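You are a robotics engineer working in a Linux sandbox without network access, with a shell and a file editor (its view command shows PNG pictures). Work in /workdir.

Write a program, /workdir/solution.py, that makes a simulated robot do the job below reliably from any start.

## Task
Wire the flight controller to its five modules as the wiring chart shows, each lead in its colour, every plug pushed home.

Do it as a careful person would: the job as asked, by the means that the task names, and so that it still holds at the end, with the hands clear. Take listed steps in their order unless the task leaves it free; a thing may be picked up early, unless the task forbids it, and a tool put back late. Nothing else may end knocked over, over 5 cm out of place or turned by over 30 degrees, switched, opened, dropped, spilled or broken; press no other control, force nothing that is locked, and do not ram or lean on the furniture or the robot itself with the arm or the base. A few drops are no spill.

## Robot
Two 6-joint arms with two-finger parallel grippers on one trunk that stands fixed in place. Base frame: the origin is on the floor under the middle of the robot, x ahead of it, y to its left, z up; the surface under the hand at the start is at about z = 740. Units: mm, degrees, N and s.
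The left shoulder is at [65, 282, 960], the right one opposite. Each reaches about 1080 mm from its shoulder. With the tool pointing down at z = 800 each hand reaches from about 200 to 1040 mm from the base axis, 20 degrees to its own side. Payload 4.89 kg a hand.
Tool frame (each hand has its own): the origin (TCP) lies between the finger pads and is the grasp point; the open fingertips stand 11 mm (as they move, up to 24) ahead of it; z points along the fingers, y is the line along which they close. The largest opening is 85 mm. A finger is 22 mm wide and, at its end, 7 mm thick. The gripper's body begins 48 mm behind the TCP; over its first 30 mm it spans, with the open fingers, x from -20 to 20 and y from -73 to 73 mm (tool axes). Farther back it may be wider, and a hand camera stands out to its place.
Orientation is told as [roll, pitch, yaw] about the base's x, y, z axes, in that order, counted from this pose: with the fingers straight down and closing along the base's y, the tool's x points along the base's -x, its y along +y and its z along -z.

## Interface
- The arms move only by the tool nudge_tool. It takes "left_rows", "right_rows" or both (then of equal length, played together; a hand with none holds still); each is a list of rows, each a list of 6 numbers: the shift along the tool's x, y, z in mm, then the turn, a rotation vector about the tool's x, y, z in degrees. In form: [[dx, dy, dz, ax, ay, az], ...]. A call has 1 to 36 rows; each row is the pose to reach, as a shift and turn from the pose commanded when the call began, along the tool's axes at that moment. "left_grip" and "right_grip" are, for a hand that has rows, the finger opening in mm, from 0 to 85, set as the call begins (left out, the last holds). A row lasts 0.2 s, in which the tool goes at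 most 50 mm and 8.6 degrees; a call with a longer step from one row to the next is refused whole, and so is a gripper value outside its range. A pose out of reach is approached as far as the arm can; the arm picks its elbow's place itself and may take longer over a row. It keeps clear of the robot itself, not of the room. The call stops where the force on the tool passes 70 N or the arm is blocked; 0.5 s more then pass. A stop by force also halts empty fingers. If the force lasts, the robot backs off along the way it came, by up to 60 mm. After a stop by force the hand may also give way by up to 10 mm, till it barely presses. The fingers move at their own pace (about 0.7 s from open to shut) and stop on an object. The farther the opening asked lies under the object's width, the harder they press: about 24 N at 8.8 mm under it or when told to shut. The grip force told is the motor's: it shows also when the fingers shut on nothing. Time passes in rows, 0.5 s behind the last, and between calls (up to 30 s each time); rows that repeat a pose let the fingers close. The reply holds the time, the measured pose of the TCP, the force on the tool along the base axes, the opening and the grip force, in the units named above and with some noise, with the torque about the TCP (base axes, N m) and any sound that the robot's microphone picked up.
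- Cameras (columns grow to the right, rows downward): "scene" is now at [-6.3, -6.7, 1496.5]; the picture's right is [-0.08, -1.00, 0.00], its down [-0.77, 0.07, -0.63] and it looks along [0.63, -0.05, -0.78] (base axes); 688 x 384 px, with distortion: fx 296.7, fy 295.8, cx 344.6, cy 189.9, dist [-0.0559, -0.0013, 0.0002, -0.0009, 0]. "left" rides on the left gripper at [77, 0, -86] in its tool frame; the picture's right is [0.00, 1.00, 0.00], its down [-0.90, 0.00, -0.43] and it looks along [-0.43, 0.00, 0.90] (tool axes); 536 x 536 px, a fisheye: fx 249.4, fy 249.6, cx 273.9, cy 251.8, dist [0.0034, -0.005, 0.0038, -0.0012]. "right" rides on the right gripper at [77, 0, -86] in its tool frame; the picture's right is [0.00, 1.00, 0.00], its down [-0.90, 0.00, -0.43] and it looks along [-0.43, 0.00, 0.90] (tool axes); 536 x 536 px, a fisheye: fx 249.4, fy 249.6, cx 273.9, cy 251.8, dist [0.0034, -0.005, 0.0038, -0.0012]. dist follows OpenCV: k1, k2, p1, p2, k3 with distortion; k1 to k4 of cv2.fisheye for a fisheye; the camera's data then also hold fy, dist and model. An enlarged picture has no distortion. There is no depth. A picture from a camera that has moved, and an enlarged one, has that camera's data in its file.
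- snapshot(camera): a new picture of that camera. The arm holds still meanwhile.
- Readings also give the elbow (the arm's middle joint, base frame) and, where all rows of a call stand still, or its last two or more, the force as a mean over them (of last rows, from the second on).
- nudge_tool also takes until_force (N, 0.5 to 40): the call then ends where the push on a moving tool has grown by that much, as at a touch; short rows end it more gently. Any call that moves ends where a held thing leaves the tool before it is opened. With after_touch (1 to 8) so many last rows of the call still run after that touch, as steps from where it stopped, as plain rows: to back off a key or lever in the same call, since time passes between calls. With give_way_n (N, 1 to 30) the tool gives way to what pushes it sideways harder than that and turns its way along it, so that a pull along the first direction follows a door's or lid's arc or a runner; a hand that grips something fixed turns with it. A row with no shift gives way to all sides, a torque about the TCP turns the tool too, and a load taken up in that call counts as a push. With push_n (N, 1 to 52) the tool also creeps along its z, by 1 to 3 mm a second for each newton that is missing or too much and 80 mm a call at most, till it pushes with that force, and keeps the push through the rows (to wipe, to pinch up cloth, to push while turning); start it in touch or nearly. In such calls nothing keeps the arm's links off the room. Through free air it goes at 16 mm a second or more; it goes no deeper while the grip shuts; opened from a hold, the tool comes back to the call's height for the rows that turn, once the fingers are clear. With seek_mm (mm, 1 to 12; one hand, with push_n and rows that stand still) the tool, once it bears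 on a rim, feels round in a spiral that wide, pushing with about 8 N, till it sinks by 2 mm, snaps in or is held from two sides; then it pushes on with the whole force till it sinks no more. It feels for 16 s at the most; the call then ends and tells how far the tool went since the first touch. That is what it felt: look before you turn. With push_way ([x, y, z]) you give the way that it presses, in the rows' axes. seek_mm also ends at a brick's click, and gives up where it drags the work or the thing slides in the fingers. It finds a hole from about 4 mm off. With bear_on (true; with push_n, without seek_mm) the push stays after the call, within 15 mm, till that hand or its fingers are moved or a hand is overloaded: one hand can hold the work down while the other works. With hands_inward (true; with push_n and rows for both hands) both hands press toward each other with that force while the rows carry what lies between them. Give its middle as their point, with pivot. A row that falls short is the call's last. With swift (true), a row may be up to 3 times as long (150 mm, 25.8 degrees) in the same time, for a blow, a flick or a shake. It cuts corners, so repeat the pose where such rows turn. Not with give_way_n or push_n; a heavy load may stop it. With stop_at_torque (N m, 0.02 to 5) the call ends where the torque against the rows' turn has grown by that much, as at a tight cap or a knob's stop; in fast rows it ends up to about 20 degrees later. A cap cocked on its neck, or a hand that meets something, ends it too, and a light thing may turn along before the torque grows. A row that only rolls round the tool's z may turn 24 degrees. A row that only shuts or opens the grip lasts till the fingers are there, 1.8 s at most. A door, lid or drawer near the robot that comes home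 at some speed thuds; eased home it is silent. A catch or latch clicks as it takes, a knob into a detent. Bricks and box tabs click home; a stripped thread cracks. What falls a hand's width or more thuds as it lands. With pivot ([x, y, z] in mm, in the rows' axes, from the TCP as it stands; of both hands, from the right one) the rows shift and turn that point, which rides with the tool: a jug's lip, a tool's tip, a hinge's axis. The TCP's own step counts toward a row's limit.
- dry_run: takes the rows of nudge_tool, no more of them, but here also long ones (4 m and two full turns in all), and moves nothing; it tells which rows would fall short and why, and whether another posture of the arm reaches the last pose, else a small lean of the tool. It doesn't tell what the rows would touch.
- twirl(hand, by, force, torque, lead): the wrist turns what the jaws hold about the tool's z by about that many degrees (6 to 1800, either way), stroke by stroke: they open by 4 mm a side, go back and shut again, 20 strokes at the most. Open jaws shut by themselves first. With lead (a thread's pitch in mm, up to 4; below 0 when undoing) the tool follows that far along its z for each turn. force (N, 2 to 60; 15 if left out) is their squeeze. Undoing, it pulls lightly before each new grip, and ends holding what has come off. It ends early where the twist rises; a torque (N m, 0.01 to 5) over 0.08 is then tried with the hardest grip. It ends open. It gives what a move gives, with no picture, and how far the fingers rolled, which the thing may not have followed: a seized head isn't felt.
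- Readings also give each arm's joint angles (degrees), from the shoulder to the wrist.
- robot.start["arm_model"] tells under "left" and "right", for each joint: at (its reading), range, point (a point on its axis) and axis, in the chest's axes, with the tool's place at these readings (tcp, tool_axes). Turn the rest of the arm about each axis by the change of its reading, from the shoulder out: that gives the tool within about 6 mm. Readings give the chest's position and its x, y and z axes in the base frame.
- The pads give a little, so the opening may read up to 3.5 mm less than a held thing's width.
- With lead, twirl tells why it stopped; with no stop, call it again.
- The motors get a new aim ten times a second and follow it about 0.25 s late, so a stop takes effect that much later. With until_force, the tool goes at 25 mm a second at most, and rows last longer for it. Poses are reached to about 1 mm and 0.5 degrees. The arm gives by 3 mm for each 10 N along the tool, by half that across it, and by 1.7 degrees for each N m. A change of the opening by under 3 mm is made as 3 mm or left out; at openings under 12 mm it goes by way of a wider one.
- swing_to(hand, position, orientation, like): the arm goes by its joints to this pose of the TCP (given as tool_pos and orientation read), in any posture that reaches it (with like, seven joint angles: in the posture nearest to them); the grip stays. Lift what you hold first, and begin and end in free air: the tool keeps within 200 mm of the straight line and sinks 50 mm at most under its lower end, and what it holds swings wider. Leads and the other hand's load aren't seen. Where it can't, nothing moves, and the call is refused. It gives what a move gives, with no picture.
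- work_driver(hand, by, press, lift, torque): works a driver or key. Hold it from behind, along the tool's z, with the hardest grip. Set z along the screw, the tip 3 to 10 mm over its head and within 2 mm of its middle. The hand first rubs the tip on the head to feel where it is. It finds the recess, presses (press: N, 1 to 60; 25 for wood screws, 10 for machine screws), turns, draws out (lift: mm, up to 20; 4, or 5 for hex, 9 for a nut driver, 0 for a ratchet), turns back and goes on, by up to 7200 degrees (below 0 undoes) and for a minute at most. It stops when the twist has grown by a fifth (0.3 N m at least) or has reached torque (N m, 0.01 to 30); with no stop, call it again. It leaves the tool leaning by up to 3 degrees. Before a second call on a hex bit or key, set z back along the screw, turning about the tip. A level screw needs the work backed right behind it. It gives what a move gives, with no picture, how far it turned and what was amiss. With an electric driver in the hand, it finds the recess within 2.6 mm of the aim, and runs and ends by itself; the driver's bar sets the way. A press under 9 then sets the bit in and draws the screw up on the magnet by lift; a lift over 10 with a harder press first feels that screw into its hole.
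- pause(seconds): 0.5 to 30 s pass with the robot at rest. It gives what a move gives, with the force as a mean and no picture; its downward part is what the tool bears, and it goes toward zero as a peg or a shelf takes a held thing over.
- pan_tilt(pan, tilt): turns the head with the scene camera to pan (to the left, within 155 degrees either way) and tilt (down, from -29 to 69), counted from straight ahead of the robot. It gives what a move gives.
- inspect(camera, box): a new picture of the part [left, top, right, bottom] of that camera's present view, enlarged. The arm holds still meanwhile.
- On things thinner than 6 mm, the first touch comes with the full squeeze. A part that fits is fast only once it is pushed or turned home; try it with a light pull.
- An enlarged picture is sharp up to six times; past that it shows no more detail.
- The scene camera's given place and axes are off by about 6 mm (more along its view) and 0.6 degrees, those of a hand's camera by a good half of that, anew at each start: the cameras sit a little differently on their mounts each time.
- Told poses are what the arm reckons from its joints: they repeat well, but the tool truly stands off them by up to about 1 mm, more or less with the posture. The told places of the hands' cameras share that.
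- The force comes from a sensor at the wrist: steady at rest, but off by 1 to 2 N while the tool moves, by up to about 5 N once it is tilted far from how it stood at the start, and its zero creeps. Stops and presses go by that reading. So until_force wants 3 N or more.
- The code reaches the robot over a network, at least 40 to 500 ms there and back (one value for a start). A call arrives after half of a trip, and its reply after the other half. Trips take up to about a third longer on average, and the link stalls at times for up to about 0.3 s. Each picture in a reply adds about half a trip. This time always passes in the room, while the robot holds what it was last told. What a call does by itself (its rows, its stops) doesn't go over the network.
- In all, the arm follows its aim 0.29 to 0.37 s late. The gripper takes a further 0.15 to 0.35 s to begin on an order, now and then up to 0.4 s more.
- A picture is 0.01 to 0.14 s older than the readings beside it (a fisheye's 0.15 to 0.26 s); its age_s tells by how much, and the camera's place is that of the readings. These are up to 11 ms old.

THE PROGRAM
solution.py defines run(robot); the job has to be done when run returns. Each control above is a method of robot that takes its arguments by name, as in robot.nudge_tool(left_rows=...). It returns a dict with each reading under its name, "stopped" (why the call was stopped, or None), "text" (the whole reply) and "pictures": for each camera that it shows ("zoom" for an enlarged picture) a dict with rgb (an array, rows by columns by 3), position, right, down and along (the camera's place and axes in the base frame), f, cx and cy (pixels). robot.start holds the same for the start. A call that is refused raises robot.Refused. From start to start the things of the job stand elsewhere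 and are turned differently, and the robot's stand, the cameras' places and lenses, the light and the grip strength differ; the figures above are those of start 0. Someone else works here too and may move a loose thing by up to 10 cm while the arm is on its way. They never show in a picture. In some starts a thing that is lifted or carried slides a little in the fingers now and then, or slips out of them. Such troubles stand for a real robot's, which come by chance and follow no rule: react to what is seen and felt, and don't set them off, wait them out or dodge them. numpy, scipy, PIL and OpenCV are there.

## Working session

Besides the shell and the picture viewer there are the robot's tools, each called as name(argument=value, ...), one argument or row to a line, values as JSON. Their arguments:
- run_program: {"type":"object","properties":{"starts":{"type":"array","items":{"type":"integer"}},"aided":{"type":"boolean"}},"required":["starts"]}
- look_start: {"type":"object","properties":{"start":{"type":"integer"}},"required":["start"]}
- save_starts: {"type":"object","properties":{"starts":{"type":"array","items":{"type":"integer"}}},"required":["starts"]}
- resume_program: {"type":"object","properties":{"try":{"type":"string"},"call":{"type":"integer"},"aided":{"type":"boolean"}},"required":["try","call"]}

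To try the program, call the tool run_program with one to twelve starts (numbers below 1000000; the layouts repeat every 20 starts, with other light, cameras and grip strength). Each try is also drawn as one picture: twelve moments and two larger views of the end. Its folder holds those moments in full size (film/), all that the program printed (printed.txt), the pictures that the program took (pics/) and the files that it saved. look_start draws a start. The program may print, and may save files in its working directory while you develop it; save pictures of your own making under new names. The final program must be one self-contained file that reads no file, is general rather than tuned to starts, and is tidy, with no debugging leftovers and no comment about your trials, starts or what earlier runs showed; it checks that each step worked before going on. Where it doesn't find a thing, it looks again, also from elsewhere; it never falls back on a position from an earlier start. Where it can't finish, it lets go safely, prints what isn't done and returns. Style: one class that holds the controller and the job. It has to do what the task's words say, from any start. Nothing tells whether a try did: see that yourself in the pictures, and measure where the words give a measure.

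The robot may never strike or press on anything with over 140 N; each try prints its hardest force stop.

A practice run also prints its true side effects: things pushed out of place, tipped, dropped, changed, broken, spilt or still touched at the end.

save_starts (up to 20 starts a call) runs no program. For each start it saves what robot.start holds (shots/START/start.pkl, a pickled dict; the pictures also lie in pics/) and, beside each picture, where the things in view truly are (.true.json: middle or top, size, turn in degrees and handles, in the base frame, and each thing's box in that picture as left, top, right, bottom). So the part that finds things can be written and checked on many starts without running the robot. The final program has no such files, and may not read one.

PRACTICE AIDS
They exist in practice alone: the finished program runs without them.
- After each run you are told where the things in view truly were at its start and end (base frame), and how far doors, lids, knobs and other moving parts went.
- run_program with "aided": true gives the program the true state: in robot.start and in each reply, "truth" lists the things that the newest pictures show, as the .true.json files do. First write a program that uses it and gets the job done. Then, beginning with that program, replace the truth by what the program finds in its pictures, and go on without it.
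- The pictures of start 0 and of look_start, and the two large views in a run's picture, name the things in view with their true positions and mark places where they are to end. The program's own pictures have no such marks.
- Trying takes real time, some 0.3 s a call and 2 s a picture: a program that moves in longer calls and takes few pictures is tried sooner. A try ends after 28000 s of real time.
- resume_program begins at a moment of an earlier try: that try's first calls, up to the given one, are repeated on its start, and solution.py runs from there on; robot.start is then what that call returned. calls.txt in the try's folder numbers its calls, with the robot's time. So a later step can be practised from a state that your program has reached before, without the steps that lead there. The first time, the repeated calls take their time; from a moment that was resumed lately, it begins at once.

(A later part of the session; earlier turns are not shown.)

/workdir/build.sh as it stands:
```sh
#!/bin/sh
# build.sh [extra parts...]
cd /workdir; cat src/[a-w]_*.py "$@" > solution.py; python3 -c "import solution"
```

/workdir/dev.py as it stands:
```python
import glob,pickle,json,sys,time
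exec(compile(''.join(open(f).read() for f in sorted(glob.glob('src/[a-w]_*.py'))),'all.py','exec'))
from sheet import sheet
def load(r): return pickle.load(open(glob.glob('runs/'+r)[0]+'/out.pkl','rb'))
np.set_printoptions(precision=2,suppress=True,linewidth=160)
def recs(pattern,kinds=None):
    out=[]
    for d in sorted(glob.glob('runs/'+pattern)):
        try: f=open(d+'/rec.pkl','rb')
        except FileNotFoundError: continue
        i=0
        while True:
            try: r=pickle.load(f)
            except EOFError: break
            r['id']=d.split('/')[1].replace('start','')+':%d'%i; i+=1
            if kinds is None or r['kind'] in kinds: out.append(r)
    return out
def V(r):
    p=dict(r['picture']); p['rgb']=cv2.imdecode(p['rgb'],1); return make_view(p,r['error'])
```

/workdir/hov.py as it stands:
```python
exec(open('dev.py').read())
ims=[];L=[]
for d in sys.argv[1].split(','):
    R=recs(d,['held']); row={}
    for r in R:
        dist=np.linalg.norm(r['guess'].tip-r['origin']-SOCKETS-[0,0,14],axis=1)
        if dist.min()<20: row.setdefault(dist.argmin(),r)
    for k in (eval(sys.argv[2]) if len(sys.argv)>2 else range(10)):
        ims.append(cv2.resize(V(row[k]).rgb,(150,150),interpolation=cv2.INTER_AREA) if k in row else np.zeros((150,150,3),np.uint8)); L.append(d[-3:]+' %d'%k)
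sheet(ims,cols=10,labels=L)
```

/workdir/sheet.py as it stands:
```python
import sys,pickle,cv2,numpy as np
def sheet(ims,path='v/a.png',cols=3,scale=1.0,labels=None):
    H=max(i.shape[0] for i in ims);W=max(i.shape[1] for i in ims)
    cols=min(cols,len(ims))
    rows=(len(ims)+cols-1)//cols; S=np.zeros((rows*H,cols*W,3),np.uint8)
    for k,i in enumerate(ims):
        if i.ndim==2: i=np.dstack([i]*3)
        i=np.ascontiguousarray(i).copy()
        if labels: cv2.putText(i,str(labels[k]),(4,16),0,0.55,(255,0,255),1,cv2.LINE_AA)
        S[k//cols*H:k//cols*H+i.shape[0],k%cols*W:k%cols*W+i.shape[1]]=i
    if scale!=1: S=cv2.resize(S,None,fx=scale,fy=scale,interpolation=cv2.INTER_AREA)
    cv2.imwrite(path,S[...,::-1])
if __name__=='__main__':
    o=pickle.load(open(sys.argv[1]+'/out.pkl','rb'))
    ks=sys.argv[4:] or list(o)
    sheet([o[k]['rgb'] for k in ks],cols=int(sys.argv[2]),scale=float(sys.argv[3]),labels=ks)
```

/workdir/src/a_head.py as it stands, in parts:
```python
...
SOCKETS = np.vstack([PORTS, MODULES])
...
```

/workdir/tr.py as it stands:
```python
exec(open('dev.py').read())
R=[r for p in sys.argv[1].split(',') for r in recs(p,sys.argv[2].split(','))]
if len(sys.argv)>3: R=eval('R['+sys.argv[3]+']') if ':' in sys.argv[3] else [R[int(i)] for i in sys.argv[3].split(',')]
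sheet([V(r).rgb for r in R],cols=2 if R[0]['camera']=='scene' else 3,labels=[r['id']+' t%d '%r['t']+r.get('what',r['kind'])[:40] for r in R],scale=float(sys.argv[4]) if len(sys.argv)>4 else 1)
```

```bash
cd /workdir && cat src/e_plug.py src/c_board.py src/c_chart.py
```

```text
# ---------------------------------------------------------------- plugs in pictures

def chroma(rgb):
    level = np.log(np.asarray(rgb, np.float32) + 12)
    return level[..., ::2] - level[..., 1:2]


def colour_map(rgb, colour):
    """How much each pixel looks like a lead of this colour, from 0 to 1."""
    tint, own = chroma(rgb), np.float32(COLOURS[colour])
    if colour == "white":
        return np.clip(1.8 - np.linalg.norm(tint - own, axis=-1) / 0.11, 0, 1)
    share = tint @ own / (own @ own)
    astray = np.linalg.norm(tint - share[..., None] * own, axis=-1)
    least = 0.5 if colour == "blue" else 0.3
    return np.clip((share - least) / 0.22, 0, 1) * np.clip(2 - astray / (0.1 + 0.15 * np.abs(share)), 0, 1)


def edge_map(rgb, blur):
    """Thin edges, each as its strength (0 to 1) times the cosine and the sine of twice its normal's angle."""
    level = cv2.GaussianBlur(rgb.astype(np.float32), (0, 0), blur)
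    light = cv2.GaussianBlur(level, (0, 0), 5 * blur) + 20
    dx, dy = (cv2.Sobel(level, cv2.CV_32F, *order) * blur / 8 / light for order in ((1, 0), (0, 1)))
    double = np.stack([dot(dx, dx) - dot(dy, dy), 2 * dot(dx, dy)], -1)
    size = np.linalg.norm(double, axis=-1) ** 0.5 + 1e-6
    angle = np.arctan2(double[..., 1], double[..., 0]) / 2
    grid = np.stack(np.meshgrid(*map(np.arange, size.shape[::-1])), -1)
    step = 1.5 * blur * np.stack([np.cos(angle), np.sin(angle)], -1)
    ridge = np.maximum(size - (sample(size, grid + step) + sample(size, grid - step)) / 2, 0)
    return double * (ridge / (size + 0.05) * 1.5 / size ** 2)[..., None]


def plug_model():
    """Lines and patches on a plug, as offsets along its axis, towards the camera and sideways."""
    def spots(along, radius, angle):
        along, radius, angle = np.broadcast_arrays(along, radius, np.radians(angle))
        return 0.99 * np.stack([along, radius * np.cos(angle), radius * np.sin(angle)], -1).reshape(-1, 3)

    def line(first, last):
        return spots(*np.linspace(first, last, 7).T)

    lines, weights = [], []
    for side in (-1, 1):
        for first, last, weight in (((2.2, 2.75), (6, 2.75), 1.0), ((0.1, 1.4), (1.6, 2.65), 0.5),
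                                    ((10.2, 7.0), (16.3, 7.0), 1.0), ((17.5, 6.75), (36, 6.75), 1.0),
                                    ((39.5, 3.95), (48, 2.8), 1.0)):
            lines.append(line((*first, 87 * side), (*last, 87 * side)))
            weights.append(weight)
        for along, radius, reach, weight in ((0.05, 1.3, 50, 0.4), (9.3, 6.3, 60, 0.5), (10.0, 7.0, 70, 0.7),
                                             (16.6, 6.85, 70, 2.0), (36.6, 6.75, 70, 1.0), (37.8, 5.55, 60, 0.5),
                                             (37.9, 4.15, 70, 1.0), (48.2, 2.8, 50, 0.4)):
            lines.append(line((along, radius, 0), (along, radius, reach * side)))
            weights.append(weight)
    return SimpleNamespace(
        lines=np.array(lines), weights=np.array(weights) / sum(weights),
        body=spots([[19], [23], [27], [31], [34]], 6.75, [-40, 0, 40]), ring=spots([[11.5], [14.5]], 7.0, [-35, 0, 35]),
        relief=spots([[40], [42], [44]], 3.5, [-25, 0, 25]), beside=spots([[19], [25], [31], [42]], 9.5, [-90, 90]))


PLUG = plug_model()


def plug_pixels(view, tips, axes, spots):
    """Pixels of the model's spots for many plugs."""
    sideways = unit(np.cross(axes, view.position - tips))
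    frames = np.stack([axes, np.cross(sideways, axes), sideways], -2)
    return project(view, tips[:, None] + spots.reshape(-1, 3) @ frames).reshape(len(tips), *spots.shape[:-1], 2)


def plug_scorer(view, colour):
    """A function that tells, for many plugs, how well their colours agree with the picture."""
    rgb = cv2.GaussianBlur(view.rgb.astype(np.float32), (0, 0), 0.8)
    painted, bright = colour_map(rgb, colour).astype(np.float32), np.log(rgb.max(-1) + 10)

    def score(tips, axes):
        body, ring, relief, beside = (plug_pixels(view, tips, axes, spots)
                                      for spots in (PLUG.body, PLUG.ring, PLUG.relief, PLUG.beside))
        darker = np.clip((sample(bright, body).mean(1, keepdims=True) - sample(bright, relief)) / 0.6, 0, 1)
        amiss = 0.5 * sample(painted, beside).mean(1) + 0.3 * (colour != "white") * sample(painted, ring).mean(1)
        return (sample(painted, body) * in_picture(view, body)).mean(1) * (0.5 + 0.5 * darker.mean(1)) * (1 - amiss)

    return score


def outline_score(view, edges, tips, axes):
    """How well the outlines of many plugs lie on the picture's edges."""
    pixels = plug_pixels(view, tips, axes, PLUG.lines)
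    x, y = np.moveaxis(unit(np.diff(pixels, axis=2)), -1, 0)
    found = sample(edges, (pixels[:, :, 1:] + pixels[:, :, :-1]) / 2)
    return np.maximum((y * y - x * x) * found[..., 0] - 2 * x * y * found[..., 1], 0).mean(2) @ PLUG.weights


def fit_plug(view, colour, guess, shifts, turns):
    """The plug that suits the picture best; shifts and turns are the ways it may lie off the guess, one sigma long."""
    shifts, turns, middle = np.array(shifts, float), np.array(turns, float), guess.tip + 23 * guess.axis
    millimetre = view.focal[0] / np.linalg.norm(middle - view.position)
    edges = edge_map(view.rgb, max(0.9, 0.14 * millimetre))
    colours = plug_scorer(view, colour)
    trust = 0.2 if colour == "white" else 1.0
    random = np.random.default_rng(0)

    def plugs(x):
        axes = Rotation.from_rotvec(x[:, len(shifts):] @ turns, degrees=True).apply(np.array(guess.axis))
        return middle + x[:, :len(shifts)] @ shifts - 23 * axes, axes

    def merit(x, blurred, gain):
        return trust * colours(*plugs(x)) + gain * outline_score(view, blurred, *plugs(x)) - 0.004 * dot(x, x)

    x = 1.2 * random.standard_normal((3000, len(shifts) + len(turns)))
    for blur, gain, rounds in ((0.7, 8, 14), (0.3, 5, 20), (0.1, 3, 20)):
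        blurred = cv2.GaussianBlur(edges, (0, 0), blur * millimetre)
        x = x[np.argsort(-merit(x, blurred, gain))[:160]]
        merits = merit(x, blurred, gain)
        for _ in range(rounds):
            leader = x[np.argsort(-merits)[random.integers(25, size=len(x))]]
            trial = x + random.uniform(0.3, 0.9, (len(x), 1)) * (leader - x + random.permutation(x)
                                                                 - random.permutation(x))
            tried = merit(trial, blurred, gain)
            x, merits = np.where((tried > merits)[:, None], trial, x), np.maximum(tried, merits)
    tips, axes = plugs(x[[merits.argmax()]])
    return SimpleNamespace(tip=tips[0], axis=axes[0], colour=colours(tips, axes)[0],
                           outline=outline_score(view, blurred, tips, axes)[0])


def leeway(kind, axes):
    """The shifts and turns by which a plug may be off its expected place; axes are those of the hand."""
    x, y, z = np.eye(3)
    return {"spotted": ([2 * x, 2 * y, 0.5 * z], [8 * z]),
            "lying": ([7 * x, 7 * y, 1.0 * z], [2.5 * x, 2.5 * y, 10 * z]),
            "swinging": (16 * np.eye(3), [4 * x, 4 * y]),
            "hanging": (3 * np.eye(3), [2 * x, 2 * y]),
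            "seated": ([0.3 * x, 0.3 * y, 2.5 * z], [0.7 * x, 0.7 * y]),
            "held": (axes.T * [[3.0], [0.4], [3.0]], axes.T * [[0.6], [11.0], [0.6]])}[kind]


def spot_plugs(view, colour, places):
    """Plugs of one colour that lie level with their bodies at some of these places."""
    score = plug_scorer(view, colour)
    ways = np.array([heading(yaw) for yaw in range(0, 360, 15)])
    scores = np.array([score(places - 26.5 * way, np.tile(way, (len(places), 1))) for way in ways])
    plugs = []
    while scores.max() > 0.58 and len(plugs) < 6:
        way, place = np.unravel_index(scores.argmax(), scores.shape)
        guess = SimpleNamespace(tip=places[place] - 26.5 * ways[way], axis=ways[way])
        plugs.append(fit_plug(view, colour, guess, *leeway("spotted", np.eye(3))))
        scores[:, np.linalg.norm(places - places[place], axis=1) < 12] = 0
    return [plug for plug in plugs if plug.colour > 0.6 and plug.outline > 0.13]


def best_pair(plugs):
    """The two clearest plugs that are not the same one."""
    plugs = sorted(plugs, key=lambda plug: -plug.colour - 3 * plug.outline)
    return plugs[:1] + [plug for plug in plugs[1:]
                        if np.linalg.norm(plug.tip - plugs[0].tip + 23 * (plug.axis - plugs[0].axis)) > 12][:1]


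def unbroken(painted, grid, plugs):
    """Whether a cord shows all the way between two plugs, as it does where no other lies across it."""
    labels = cv2.connectedComponents((painted > 0.5).astype(np.uint8))[1]
    first, second = (set(labels[np.linalg.norm(grid - plug.tip - 56 * plug.axis, axis=-1) < 7]) for plug in plugs)
    return bool(first & second - {0})


def bare_table(image, seen):
    """The pixels that have the picture's prevailing colour."""
    tint = chroma(image)
    return np.linalg.norm(tint - np.median(tint[seen], axis=0), axis=-1) < 0.2


def clutter(view, middle, way, width):
    """How much of the ground that the fingers sweep, on both sides of a thing so wide, is taken up (0 to 1)."""
    image, seen = rectify(view, plan_grid(middle, azimuth(way), 50, 50, 1.0))
    along, across = np.abs(np.mgrid[-50:51, -50:51])
    return 1 - float(bare_table(image, seen)[(along < 10) & (across > width / 2 + 5) & (across < 23)].mean())


def cord_stretches(painted, grid):
    """Places on long, thin lines of a colour, each with the line's way."""
    _, labels, stats, _ = cv2.connectedComponentsWithStats((painted > 0.5).astype(np.uint8))
    points, stretches = grid[(labels > 0) & (stats[labels, cv2.CC_STAT_AREA] > 150)], []
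    for point in points[::20]:
        near = points[np.linalg.norm(points - point, axis=1) < 14]
        _, spread, ways = np.linalg.svd(near - near.mean(0), full_matrices=False)
        if len(near) > 25 and spread[1] < 0.33 * spread[0]:
            stretches.append(SimpleNamespace(middle=near.mean(0), way=ways[0]))
    return stretches

# ---------------------------------------------------------------- the board

def find_board(view, centre, yaws, half_x, half_y, step):
    """Looks for the pattern of ten sockets; gives the board's origin, its yaw and the match (0 to 1)."""
    grid = plan_grid(centre, 0, half_x + 150, half_y + 190, step)
    image, seen = rectify(view, grid)
    n = int(11.5 / step)
    r = np.hypot(*np.mgrid[-n:n + 1, -n:n + 1]) * step
    ring = cv2.GaussianBlur(((r > 3.2) & (r < SOCKET_RADIUS)).astype(np.float32), (0, 0), 0.7)
    grey = np.log(image[..., 0] + 20)
    match = cv2.matchTemplate(cv2.copyMakeBorder(grey, n, n, n, n, cv2.BORDER_REPLICATE), ring,
                              cv2.TM_CCOEFF_NORMED)
    match = cv2.dilate(np.maximum(match, 0) * seen, np.ones((3, 3))).astype(np.float32)
    match = cv2.GaussianBlur(match, (0, 0), 0.8)
    best = (None, 0.0, 0.0)
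    for yaw in yaws:
        total = np.zeros_like(match)
        for x, y, _ in SOCKETS @ turn_z(yaw).T / step:
            total += cv2.warpAffine(match, np.float32([[1, 0, y], [0, 1, x]]), match.shape[::-1])
        peak = np.unravel_index(total.argmax(), total.shape)
        if total[peak] / len(SOCKETS) > best[2]:
            best = (grid[peak], float(yaw), float(total[peak]) / len(SOCKETS))
    return best


def socket_rim(view, centre, reach=3.0):
    """Fits the bright ring of a socket near centre; gives its middle, or None."""
    grey = cv2.GaussianBlur(view.rgb[..., 0].astype(np.float32), (0, 0), 0.7)
    angles = np.linspace(0, 2 * np.pi, 48, endpoint=False)
    spokes = np.c_[np.cos(angles), np.sin(angles), 0 * angles]
    steps = np.linspace(-reach, reach, 25)
    shifts = np.array([[x, y, 0.0] for x in steps for y in steps])
    inner, outer = (sample(grey, project(view, centre + shifts[:, None] + (SOCKET_RADIUS + d) * spokes))
                    for d in (-0.7, 0.7))
    centre = centre + shifts[np.clip(np.log((inner + 20) / (outer + 20)), -0.3, 0.6).mean(1).argmax()]
    radius = SOCKET_RADIUS
    for width in (1.2, 0.8):
        radii = radius + np.linspace(-width, width, 33)
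        pixels = project(view, centre + radii[:, None, None] * spokes)
        profile = sample(grey, pixels)
        fall = np.maximum(profile[:-1] - profile[1:], 0) ** 2 + 1e-9
        found = (fall * (radii[:-1, None] + radii[1:, None]) / 2).sum(0) / fall.sum(0)
        good = in_picture(view, pixels).all(0) & (profile[0] + 20 > 1.15 * (profile[-1] + 20))
        terms = np.c_[spokes[:, :2], np.ones(len(spokes))]
        for limit in (0.6, 0.35, 0.25):
            if good.sum() < 28:
                return None
            fit = np.linalg.lstsq(terms[good], found[good], rcond=None)[0]
            good &= np.abs(terms @ fit - found) < limit
        centre, radius = centre + [fit[0], fit[1], 0], fit[2]
    if good.sum() < 28 or abs(radius - SOCKET_RADIUS) > 0.9:
        return None
    return centre


def adjust(sightings, origin, yaw):
    """Fits the board's origin and yaw and each camera's mount error to the sockets seen in several pictures."""
    cameras = ["scene", "left", "right"]
    spread = np.array([[6, 6, 9, 0.6, 0.6, 0.6]] + 2 * [[3.5, 3.5, 5, 0.35, 0.35, 0.35]]
                      + len(sightings) * [[0.4, 0.4, 0.4, 0.05, 0.05, 0.05]])

    def misfit(x):
        errors, sockets, rest = x[4:].reshape(-1, 6), x[:3] + SOCKETS @ turn_z(x[3]).T, []
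        for sighting, own in zip(sightings, errors[3:]):
            view = make_view(sighting.view.picture, errors[cameras.index(sighting.camera)] + own)
            points = sockets[sighting.sockets]
            scale = np.linalg.norm(points - view.position, axis=1, keepdims=True) / view.focal
            rest.append(((project(view, points) - sighting.pixels) * scale / 0.08).ravel())
        return np.concatenate(rest + [(errors / spread).ravel()])

    x = least_squares(misfit, np.r_[origin, yaw, np.zeros(spread.size)], max_nfev=12).x
    return x[:3], x[3], dict(zip(cameras, x[4:].reshape(-1, 6)))



# ---------------------------------------------------------------- the chart

def lettering(image):
    """The light writing in a dark patch, cut out and brought to one size and contrast."""
    grey = image[..., 0]
    x, y, width, height = cv2.boundingRect((grey > (grey.min() + grey.max()) / 2).astype(np.uint8))
    word = cv2.GaussianBlur(cv2.resize(grey[y:y + height + 1, x:x + width + 1], (64, 20)), (0, 0), 1.0)
    return unit((word - word.mean()).ravel())


def board_lettering(view, sockets, yaw):
    """The number or name that stands before each socket."""
    sizes = len(PORTS) * [(11.0, 12.0)] + len(MODULES) * [(8.0, 24.0)]
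    return np.array([lettering(rectify(view, plan_grid(socket - 22 * heading(yaw), yaw, *size, 0.4))[0])
                     for socket, size in zip(sockets, sizes)])


def chart_frame(image):
    """The mapping from the chart's own plane into a picture of about 1 mm a pixel, found from its dark boxes."""
    bright = image.max(-1)
    light = (bright > 0.55 * np.percentile(bright, 90)).astype(np.uint8)
    _, labels, stats, _ = cv2.connectedComponentsWithStats(light, connectivity=4)
    solid = ((light == 0) | (stats[labels, cv2.CC_STAT_AREA] < 700)).astype(np.uint8)
    found = []
    for narrowest, widest in ((21, 75), (61, 170)):
        opened = cv2.morphologyEx(solid, cv2.MORPH_OPEN, np.ones((17, narrowest)))
        count, labels, stats, centres = cv2.connectedComponentsWithStats(opened)
        found += sorted((centres[i] for i in range(1, count) if stats[i, cv2.CC_STAT_WIDTH] < widest
                         and stats[i, cv2.CC_STAT_AREA] > 45 * narrowest and light[labels == i].mean() > 0.12),
                        key=lambda centre: centre[1])[:len(PORTS)]
    if len(found) < len(CHART_CELLS):
        return None
    frame = cv2.findHomography(CHART_CELLS, np.array(found))[0]
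    if frame is None or np.abs(cv2.perspectiveTransform(CHART_CELLS[None], frame) - found).max() > 4:
        return None
    return frame


def read_chart(view, plane, names):
    """Each colour's two sockets, and the ends of the chart's lower edge; plane is a grid near the chart's face."""
    frame = chart_frame(rectify(view, plane)[0])
    if frame is None:
        return None

    def places(spots):
        return sample(plane.astype(np.float32), cv2.perspectiveTransform(spots, frame))

    def patch(centre, half_width, half_height):
        spots = np.stack(np.meshgrid(np.arange(-half_width, half_width, 0.5),
                                     np.arange(-half_height, half_height, 0.5)), -1)
        return rectify(view, places(centre + spots))[0]

    rows = len(PORTS)
    words = np.array([lettering(patch(cell, 17 if i < rows else 50, 15)) for i, cell in enumerate(CHART_CELLS)])
    bands = np.array([chroma(np.median(patch(cell + [115, 8], 60, 3), axis=(0, 1))) for cell in CHART_CELLS[:rows]])
    hues = [unit(np.c_[tints, np.full(rows, 0.3)]) for tints in (bands, list(COLOURS.values()))]
    misfits = [1 - words[:rows] @ names[:rows].T, 1 - words[rows:] @ names[rows:].T, 1 - hues[0] @ hues[1].T]
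    ports, modules, colours = picks = [linear_sum_assignment(misfit)[1] for misfit in misfits]
    if max(misfit[range(rows), pick].max() for misfit, pick in zip(misfits, picks)) > 0.3:
        return None
    return SimpleNamespace(
        wanted={list(COLOURS)[c]: (int(p), rows + int(m)) for p, m, c in zip(ports, modules, colours)},
        edge=on_level(view, project(view, places(CHART_EDGE[None])[0]), TABLE_HEIGHT))
```

```bash
cd /workdir && python3 hov.py 016_start76,016_start71,016_start60,016_start69,016_start67,016_start63 && cp v/a.png v/hov.png && python3 tr.py '016*' final : 0.8 && for d in runs/016*; do echo $d; cat $d/printed.txt | head -8; grep -c 'look' $d/log.txt; grep 'look.*None' $d/log.txt | sort | uniq -c; done
```

```text
runs/016_start60
red
All five leads are plugged in.
738
73
      1    look seated right red None
runs/016_start63
white
All five leads are plugged in.
781
84
runs/016_start67
white
All five leads are plugged in.
824
74
runs/016_start69
blue
All five leads are plugged in.
881
74
runs/016_start71
red
yellow lead in work: a plug sits too askew in the fingers
All five leads are plugged in.
832
80
      1    look held left yellow None
      2    look seated right red None
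runs/016_start76
red
All five leads are plugged in.
769
72
      2    look seated right red None
      1    look seated scene red None
```

View /workdir/v/hov.png

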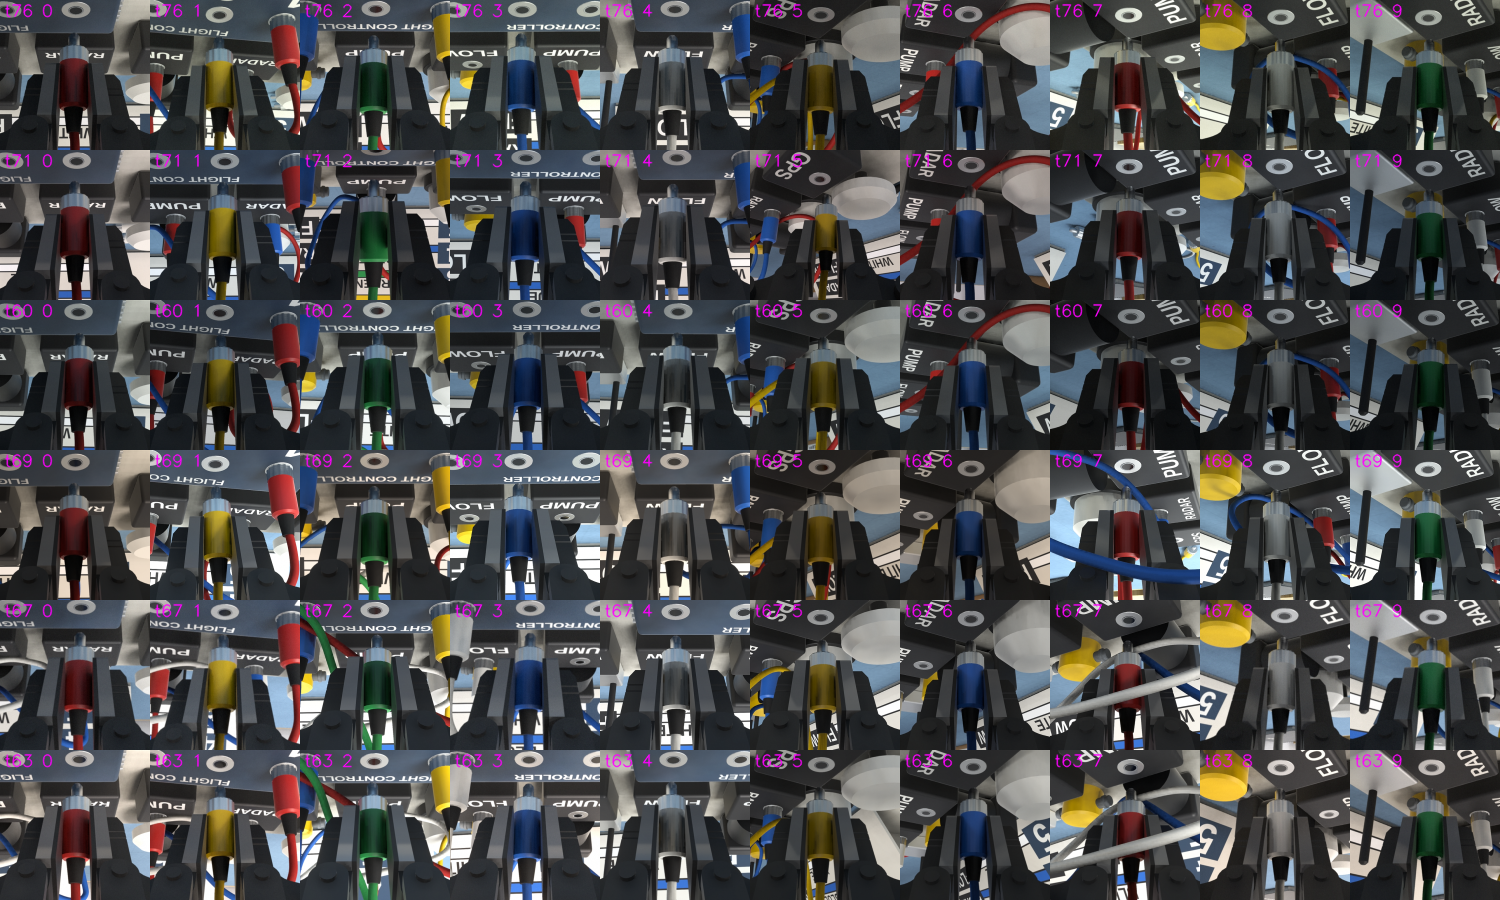

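View /workdir/v/a.png

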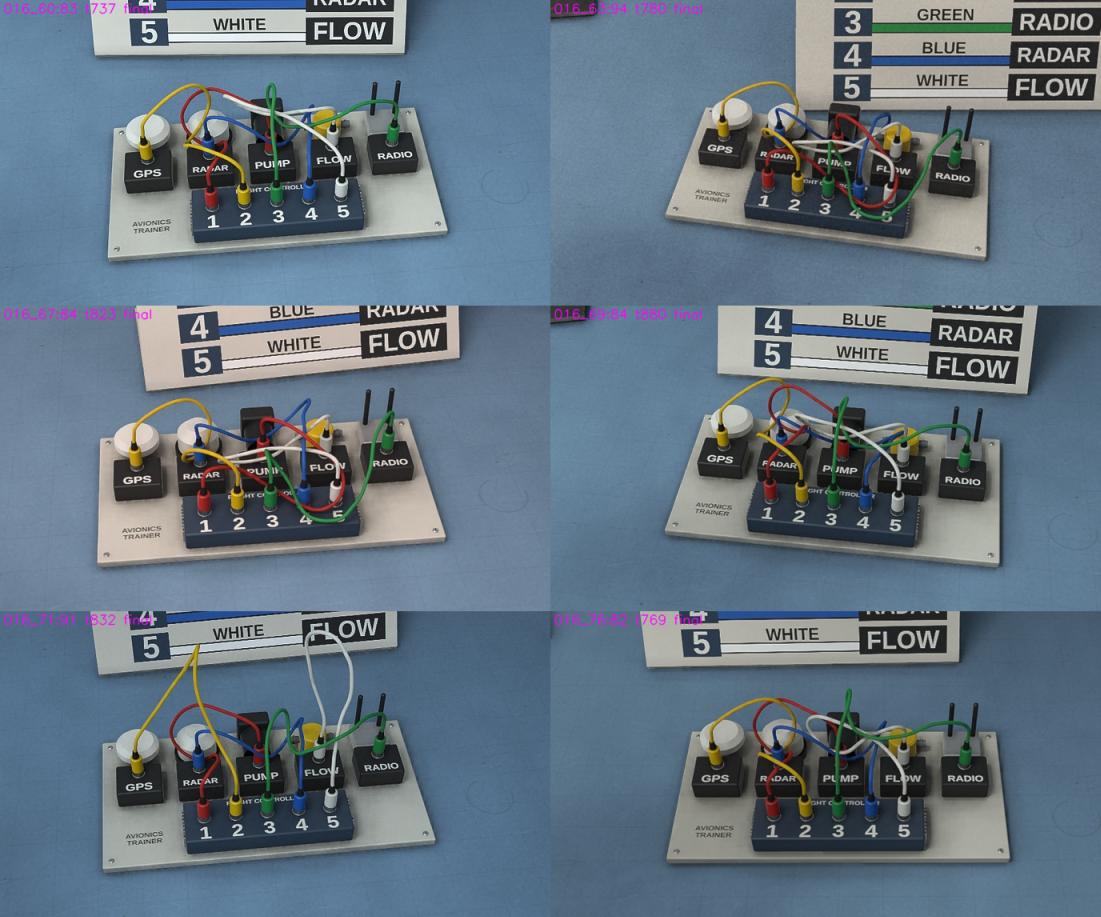

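```bash
cd /workdir && cat > t20.py <<'E'
exec(open('dev.py').read())
ims=[];L=[]
for d in ['016_start76','016_start71','016_start60']:
    for r in recs(d,['held','seated']):
        if r['camera']=='scene': continue
        dist=np.linalg.norm((r['guess'].tip-r['origin']-SOCKETS)[:,:2],axis=1)
        if dist.min()<20 and dist.argmin()==6 and r['guess'].tip[2]<820:
            ims.append(V(r).rgb); L.append(r['id']+r['kind'])
sheet(ims[:9],cols=3,labels=L,scale=.7)
for cam in ('hand','scene'):
    R=[r for r in recs('016*',['seated']) if (r['camera']=='scene')==(cam=='scene')]
    print(cam,np.sort([r['fit'].tip[2]-r['guess'].tip[2] for r in R if r['fit']]))
    print(np.sort([r['fit'].colour for r in R if r['fit']]))
    print([(r['id'],r['t']) for r in R if not r['fit']])
E
python3 t20.py
```

```text
hand [-2.07 -1.31 -1.07 -1.05 -0.98 -0.97 -0.9  -0.82 -0.79 -0.76 -0.73 -0.72 -0.71 -0.65 -0.65 -0.64 -0.64 -0.64 -0.61 -0.61 -0.6  -0.59 -0.59 -0.58 -0.58 -0.58
 -0.54 -0.53 -0.51 -0.51 -0.5  -0.5  -0.47 -0.46 -0.45 -0.44 -0.42 -0.41 -0.35 -0.35 -0.34 -0.33 -0.33 -0.32 -0.32 -0.29 -0.29 -0.28 -0.28 -0.27 -0.27 -0.26
 -0.24 -0.21 -0.17 -0.14 -0.14 -0.14 -0.09 -0.07 -0.06 -0.03 -0.01 -0.    0.05  0.08  0.08  0.14  0.19  0.29  0.56  0.56]
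[0.4  0.47 0.48 0.5  0.5  0.52 0.53 0.53 0.56 0.56 0.56 0.57 0.57 0.57 0.59 0.6  0.6  0.6  0.61 0.62 0.62 0.63 0.94 1.   1.   1.   1.   1.   1.   1.   1.
 1.   1.   1.   1.   1.   1.   1.   1.   1.   1.   1.   1.   1.   1.   1.   1.   1.   1.   1.   1.   1.   1.   1.   1.   1.   1.   1.   1.   1.   1.   1.
 1.   1.   1.   1.   1.   1.   1.   1.   1.   1.  ]
[('016_60:80', 717.8), ('016_71:87', 808.3), ('016_71:88', 813.2), ('016_76:80', 757.5), ('016_76:81', 762.5)]
scene [-1.03 -0.73 -0.7  -0.68 -0.66 -0.63 -0.6  -0.59 -0.59 -0.52 -0.47 -0.45 -0.44 -0.39 -0.38 -0.37 -0.35 -0.33 -0.32 -0.32 -0.29 -0.29 -0.28 -0.27 -0.27 -0.26
 -0.25 -0.25 -0.24 -0.23 -0.21 -0.2  -0.2  -0.19 -0.18 -0.16 -0.15 -0.15 -0.14 -0.11 -0.11 -0.1  -0.1  -0.07 -0.07 -0.07 -0.05 -0.05 -0.04 -0.03 -0.03  0.
  0.03  0.04  0.07  0.08  0.17  0.2   0.24  0.31  0.35  0.36  0.38  0.43  0.59]
[0.32 0.32 0.4  0.47 0.47 0.52 0.53 0.57 0.59 0.6  0.6  0.64 0.65 0.65 0.66 0.75 0.82 0.83 0.84 0.84 0.88 0.88 0.88 0.88 0.9  0.92 0.96 0.96 0.99 1.   1.
 1.   1.   1.   1.   1.   1.   1.   1.   1.   1.   1.   1.   1.   1.   1.   1.   1.   1.   1.   1.   1.   1.   1.   1.   1.   1.   1.   1.   1.   1.   1.
 1.   1.   1.  ]
[('016_76:71', 745.5)]
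```

View /workdir/v/a.png

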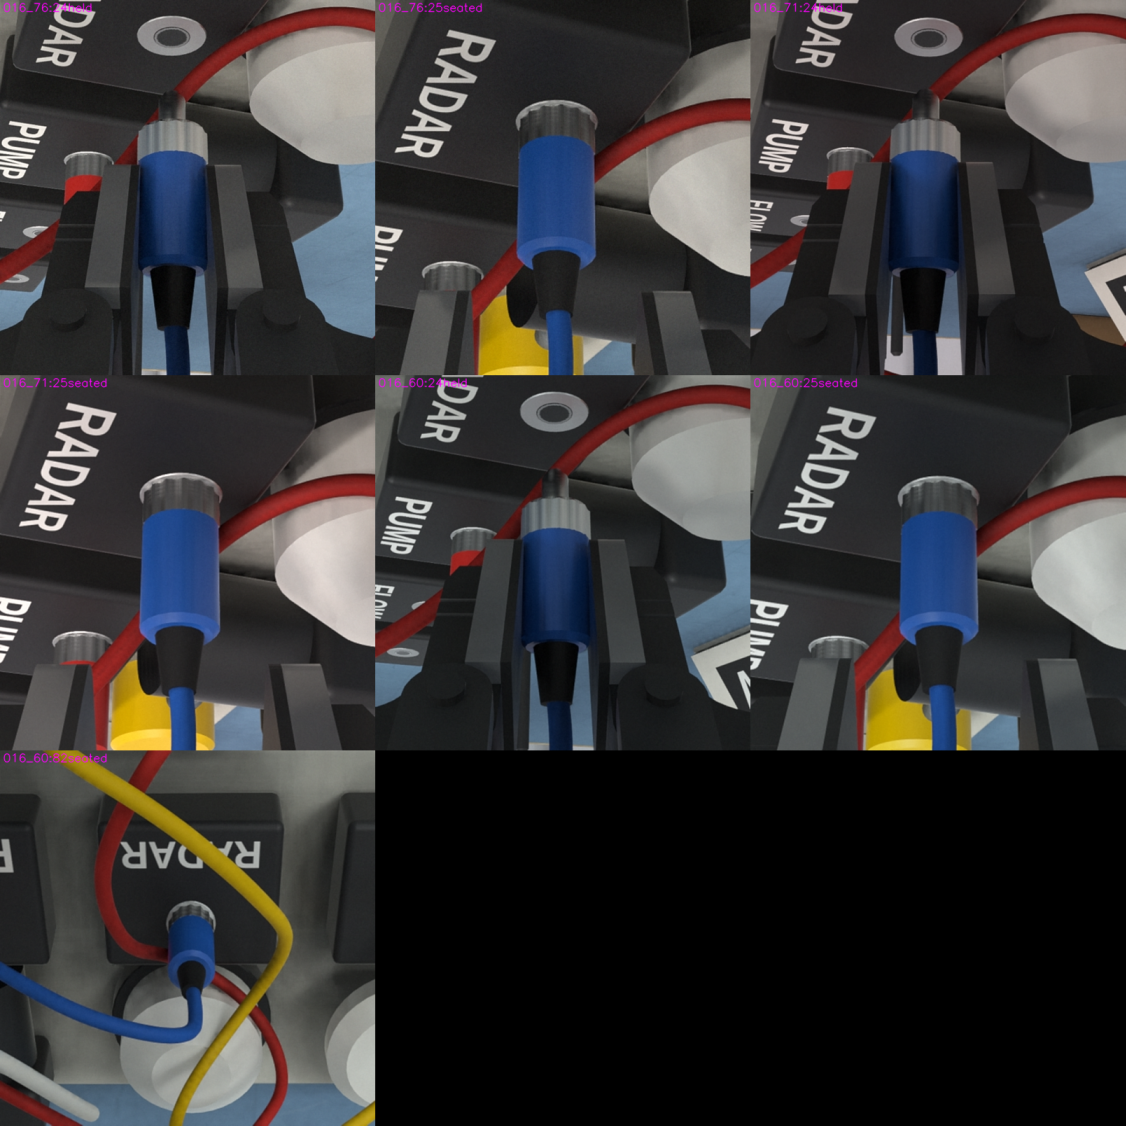

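```bash
cd /workdir && ls runs/016_start69 runs/016_start69/film | head -50; ls runs/016_start69/pics | tail -5; grep -n 'snap\|seated' runs/016_start69/log.txt | cut -c1-200
```

```text
runs/016_start69:
calls.txt
film
film.png
log.txt
pics
printed.txt
rec.pkl
solution.py
states.pkl

runs/016_start69/film:
00_0s.png
01_38s.png
02_63s.png
03_109s.png
04_138s.png
05_196s.png
06_258s.png
07_366s.png
08_458s.png
09_639s.png
10_756s.png
11_882s.png
382_zoom.png
384_zoom.json
384_zoom.png
386_zoom.json
386_zoom.png
51: 151.7 push_home<plug_in l 2 [719.3 181.2 808. ] [  0.2 -36.1 -60.4] F [ 1.4 -0.3  8.2] gap 14.1 ['heard: snap']
55:   look seated left blue ('col 1.00 out 0.23', 'off', array([ 0.8,  0. , -0.6]), 'turn 1.3')
67: 194.7 push_home<plug_in r 2 [627.8  64.9 808.6] [  0.  -36.3  -0.4] F [-0.1 -1.2  8.1] gap 12.8 ['heard: snap']
71:   look seated right blue ('col 1.00 out 0.26', 'off', array([-0.5,  0.1,  0.1]), 'turn 0.5')
113: 304.2 push_home<plug_in l 2 [637.5 172.4 808. ] [ -0.1 -35.3  -0.2] F [-3.7 -0.9  9.5] gap 14.1 ['heard: snap']
117:   look seated left red ('col 1.00 out 0.24', 'off', array([ 0.1, -0.5,  0.2]), 'turn 0.7')
155: 392.7 push_home<plug_in r 2 [716.7  81.6 807.3] [  0.1 -37.1  70.1] F [-1.2  2.3 18.9] gap 12.8 ['heard: snap']
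159:   look seated right red ('col 0.56 out 0.21', 'off', array([-0.4,  1. , -1. ]), 'turn 2.0')
202: 502.1 push_home<plug_in r 2 [717.1  18.3 807.5] [ -0.2 -36.7  60.3] F [-0.2  1.1 13.1] gap 14.1 ['heard: snap']
206:   look seated right white ('col 0.56 out 0.29', 'off', array([-0.6,  0.2, -0.5]), 'turn 0.3')
218: 545.0 push_home<plug_in l 2 [627.1  28.5 805. ] [  0.  -36.5  -0.1] F [-0.9 -0.9  8.7] gap 12.8 ['heard: snap']
222:   look seated left white ('col 0.53 out 0.28', 'off', array([ 0.7, -0.4, -0.3]), 'turn 2.1')
264: 648.5 push_home<plug_in r 2 [635.6 135.6 808.6] [ -0.2 -34.6  10.1] F [-1.7 -1.9  8.4] gap 14.1 ['heard: snap']
268:   look seated right yellow ('col 1.00 out 0.26', 'off', array([-0.7,  0.2,  0.1]), 'turn 0.7')
280: 695.0 push_home<plug_in l 2 [715.4 259.9 804.2] [ -0.1 -36.3 -60.1] F [-2.  -0.3 10.5] gap 12.8 ['heard: snap']
284:   look seated left yellow ('col 1.00 out 0.24', 'off', array([ 0.5,  0.2, -0.3]), 'turn 0.5')
326: 799.8 push_home<plug_in r 2 [718.3 -51.8 807.9] [ -0.1 -35.1  60.2] F [-0.4  0.7  9.2] gap 14.1 ['heard: snap']
330:   look seated right green ('col 1.00 out 0.25', 'off', array([-0.3,  0.2, -0.5]), 'turn 0.4')
342: 842.9 push_home<plug_in l 2 [627.9 100.4 804.4] [ -0.1 -36.5   0. ] F [-0.7 -0.7  9. ] gap 12.8 ['heard: snap']
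346:   look seated left green ('col 1.00 out 0.25', 'off', array([ 0.4, -0.3, -0.2]), 'turn 1.0')
350:   look seated scene blue ('col 0.32 out 0.20', 'off', array([ 0.7,  0.1, -0.2]), 'turn 1.8')
351:   look seated scene blue ('col 1.00 out 0.27', 'off', array([-0.1, -0.2,  0.3]), 'turn 0.1')
352:   look seated scene red ('col 1.00 out 0.27', 'off', array([ 0.1,  0.5, -0.1]), 'turn 1.1')
353:   look seated scene red ('col 0.83 out 0.19', 'off', array([ 1.1, -0.3, -0.1]), 'turn 2.5')
354:   look seated scene white ('col 0.88 out 0.31', 'off', array([ 0.4,  0.1, -0.2]), 'turn 1.0')
355:   look seated scene white ('col 0.84 out 0.34', 'off', array([ 0.9, -0.2, -1. ]), 'turn 2.3')
356:   look seated scene yellow ('col 1.00 out 0.30', 'off', array([-0.3,  0.3,  0.4]), 'turn 0.6')
357:   look seated scene yellow ('col 1.00 out 0.30', 'off', array([ 0.4,  0. , -0.1]), 'turn 1.1')
358:   look seated scene green ('col 1.00 out 0.30', 'off', array([ 0.2,  0.2, -0. ]), 'turn 0.7')
359:   look seated scene green ('col 1.00 out 0.26', 'off', array([ 0.5, -0.1, -0.1]), 'turn 1.2')
361:   look seated left blue ('col 1.00 out 0.23', 'off', array([-0.9,  0. , -1. ]), 'turn 1.7')
```

```bash
cd /workdir && python3 - <<'E'
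exec(open('dev.py').read())
R=[r for r in recs('016*',['seated']) if not r['fit']]
sheet([cv2.resize(V(r).rgb,(400,400)) for r in R],cols=3,labels=[r['id'] for r in R])
E
```

```text
(no output)
```

View /workdir/v/a.png

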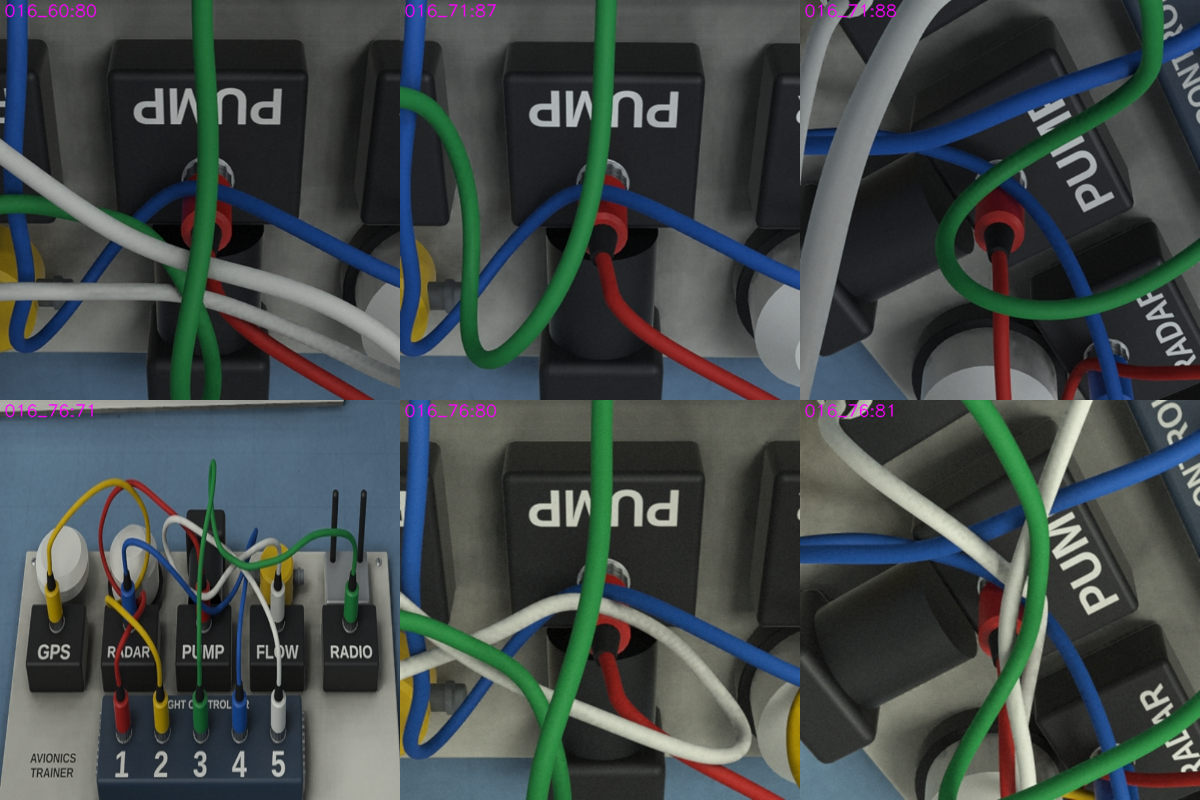

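```bash
cd /workdir && ./build.sh src/x_dev.py src/y_dev.py
```

```text
(no output)
```

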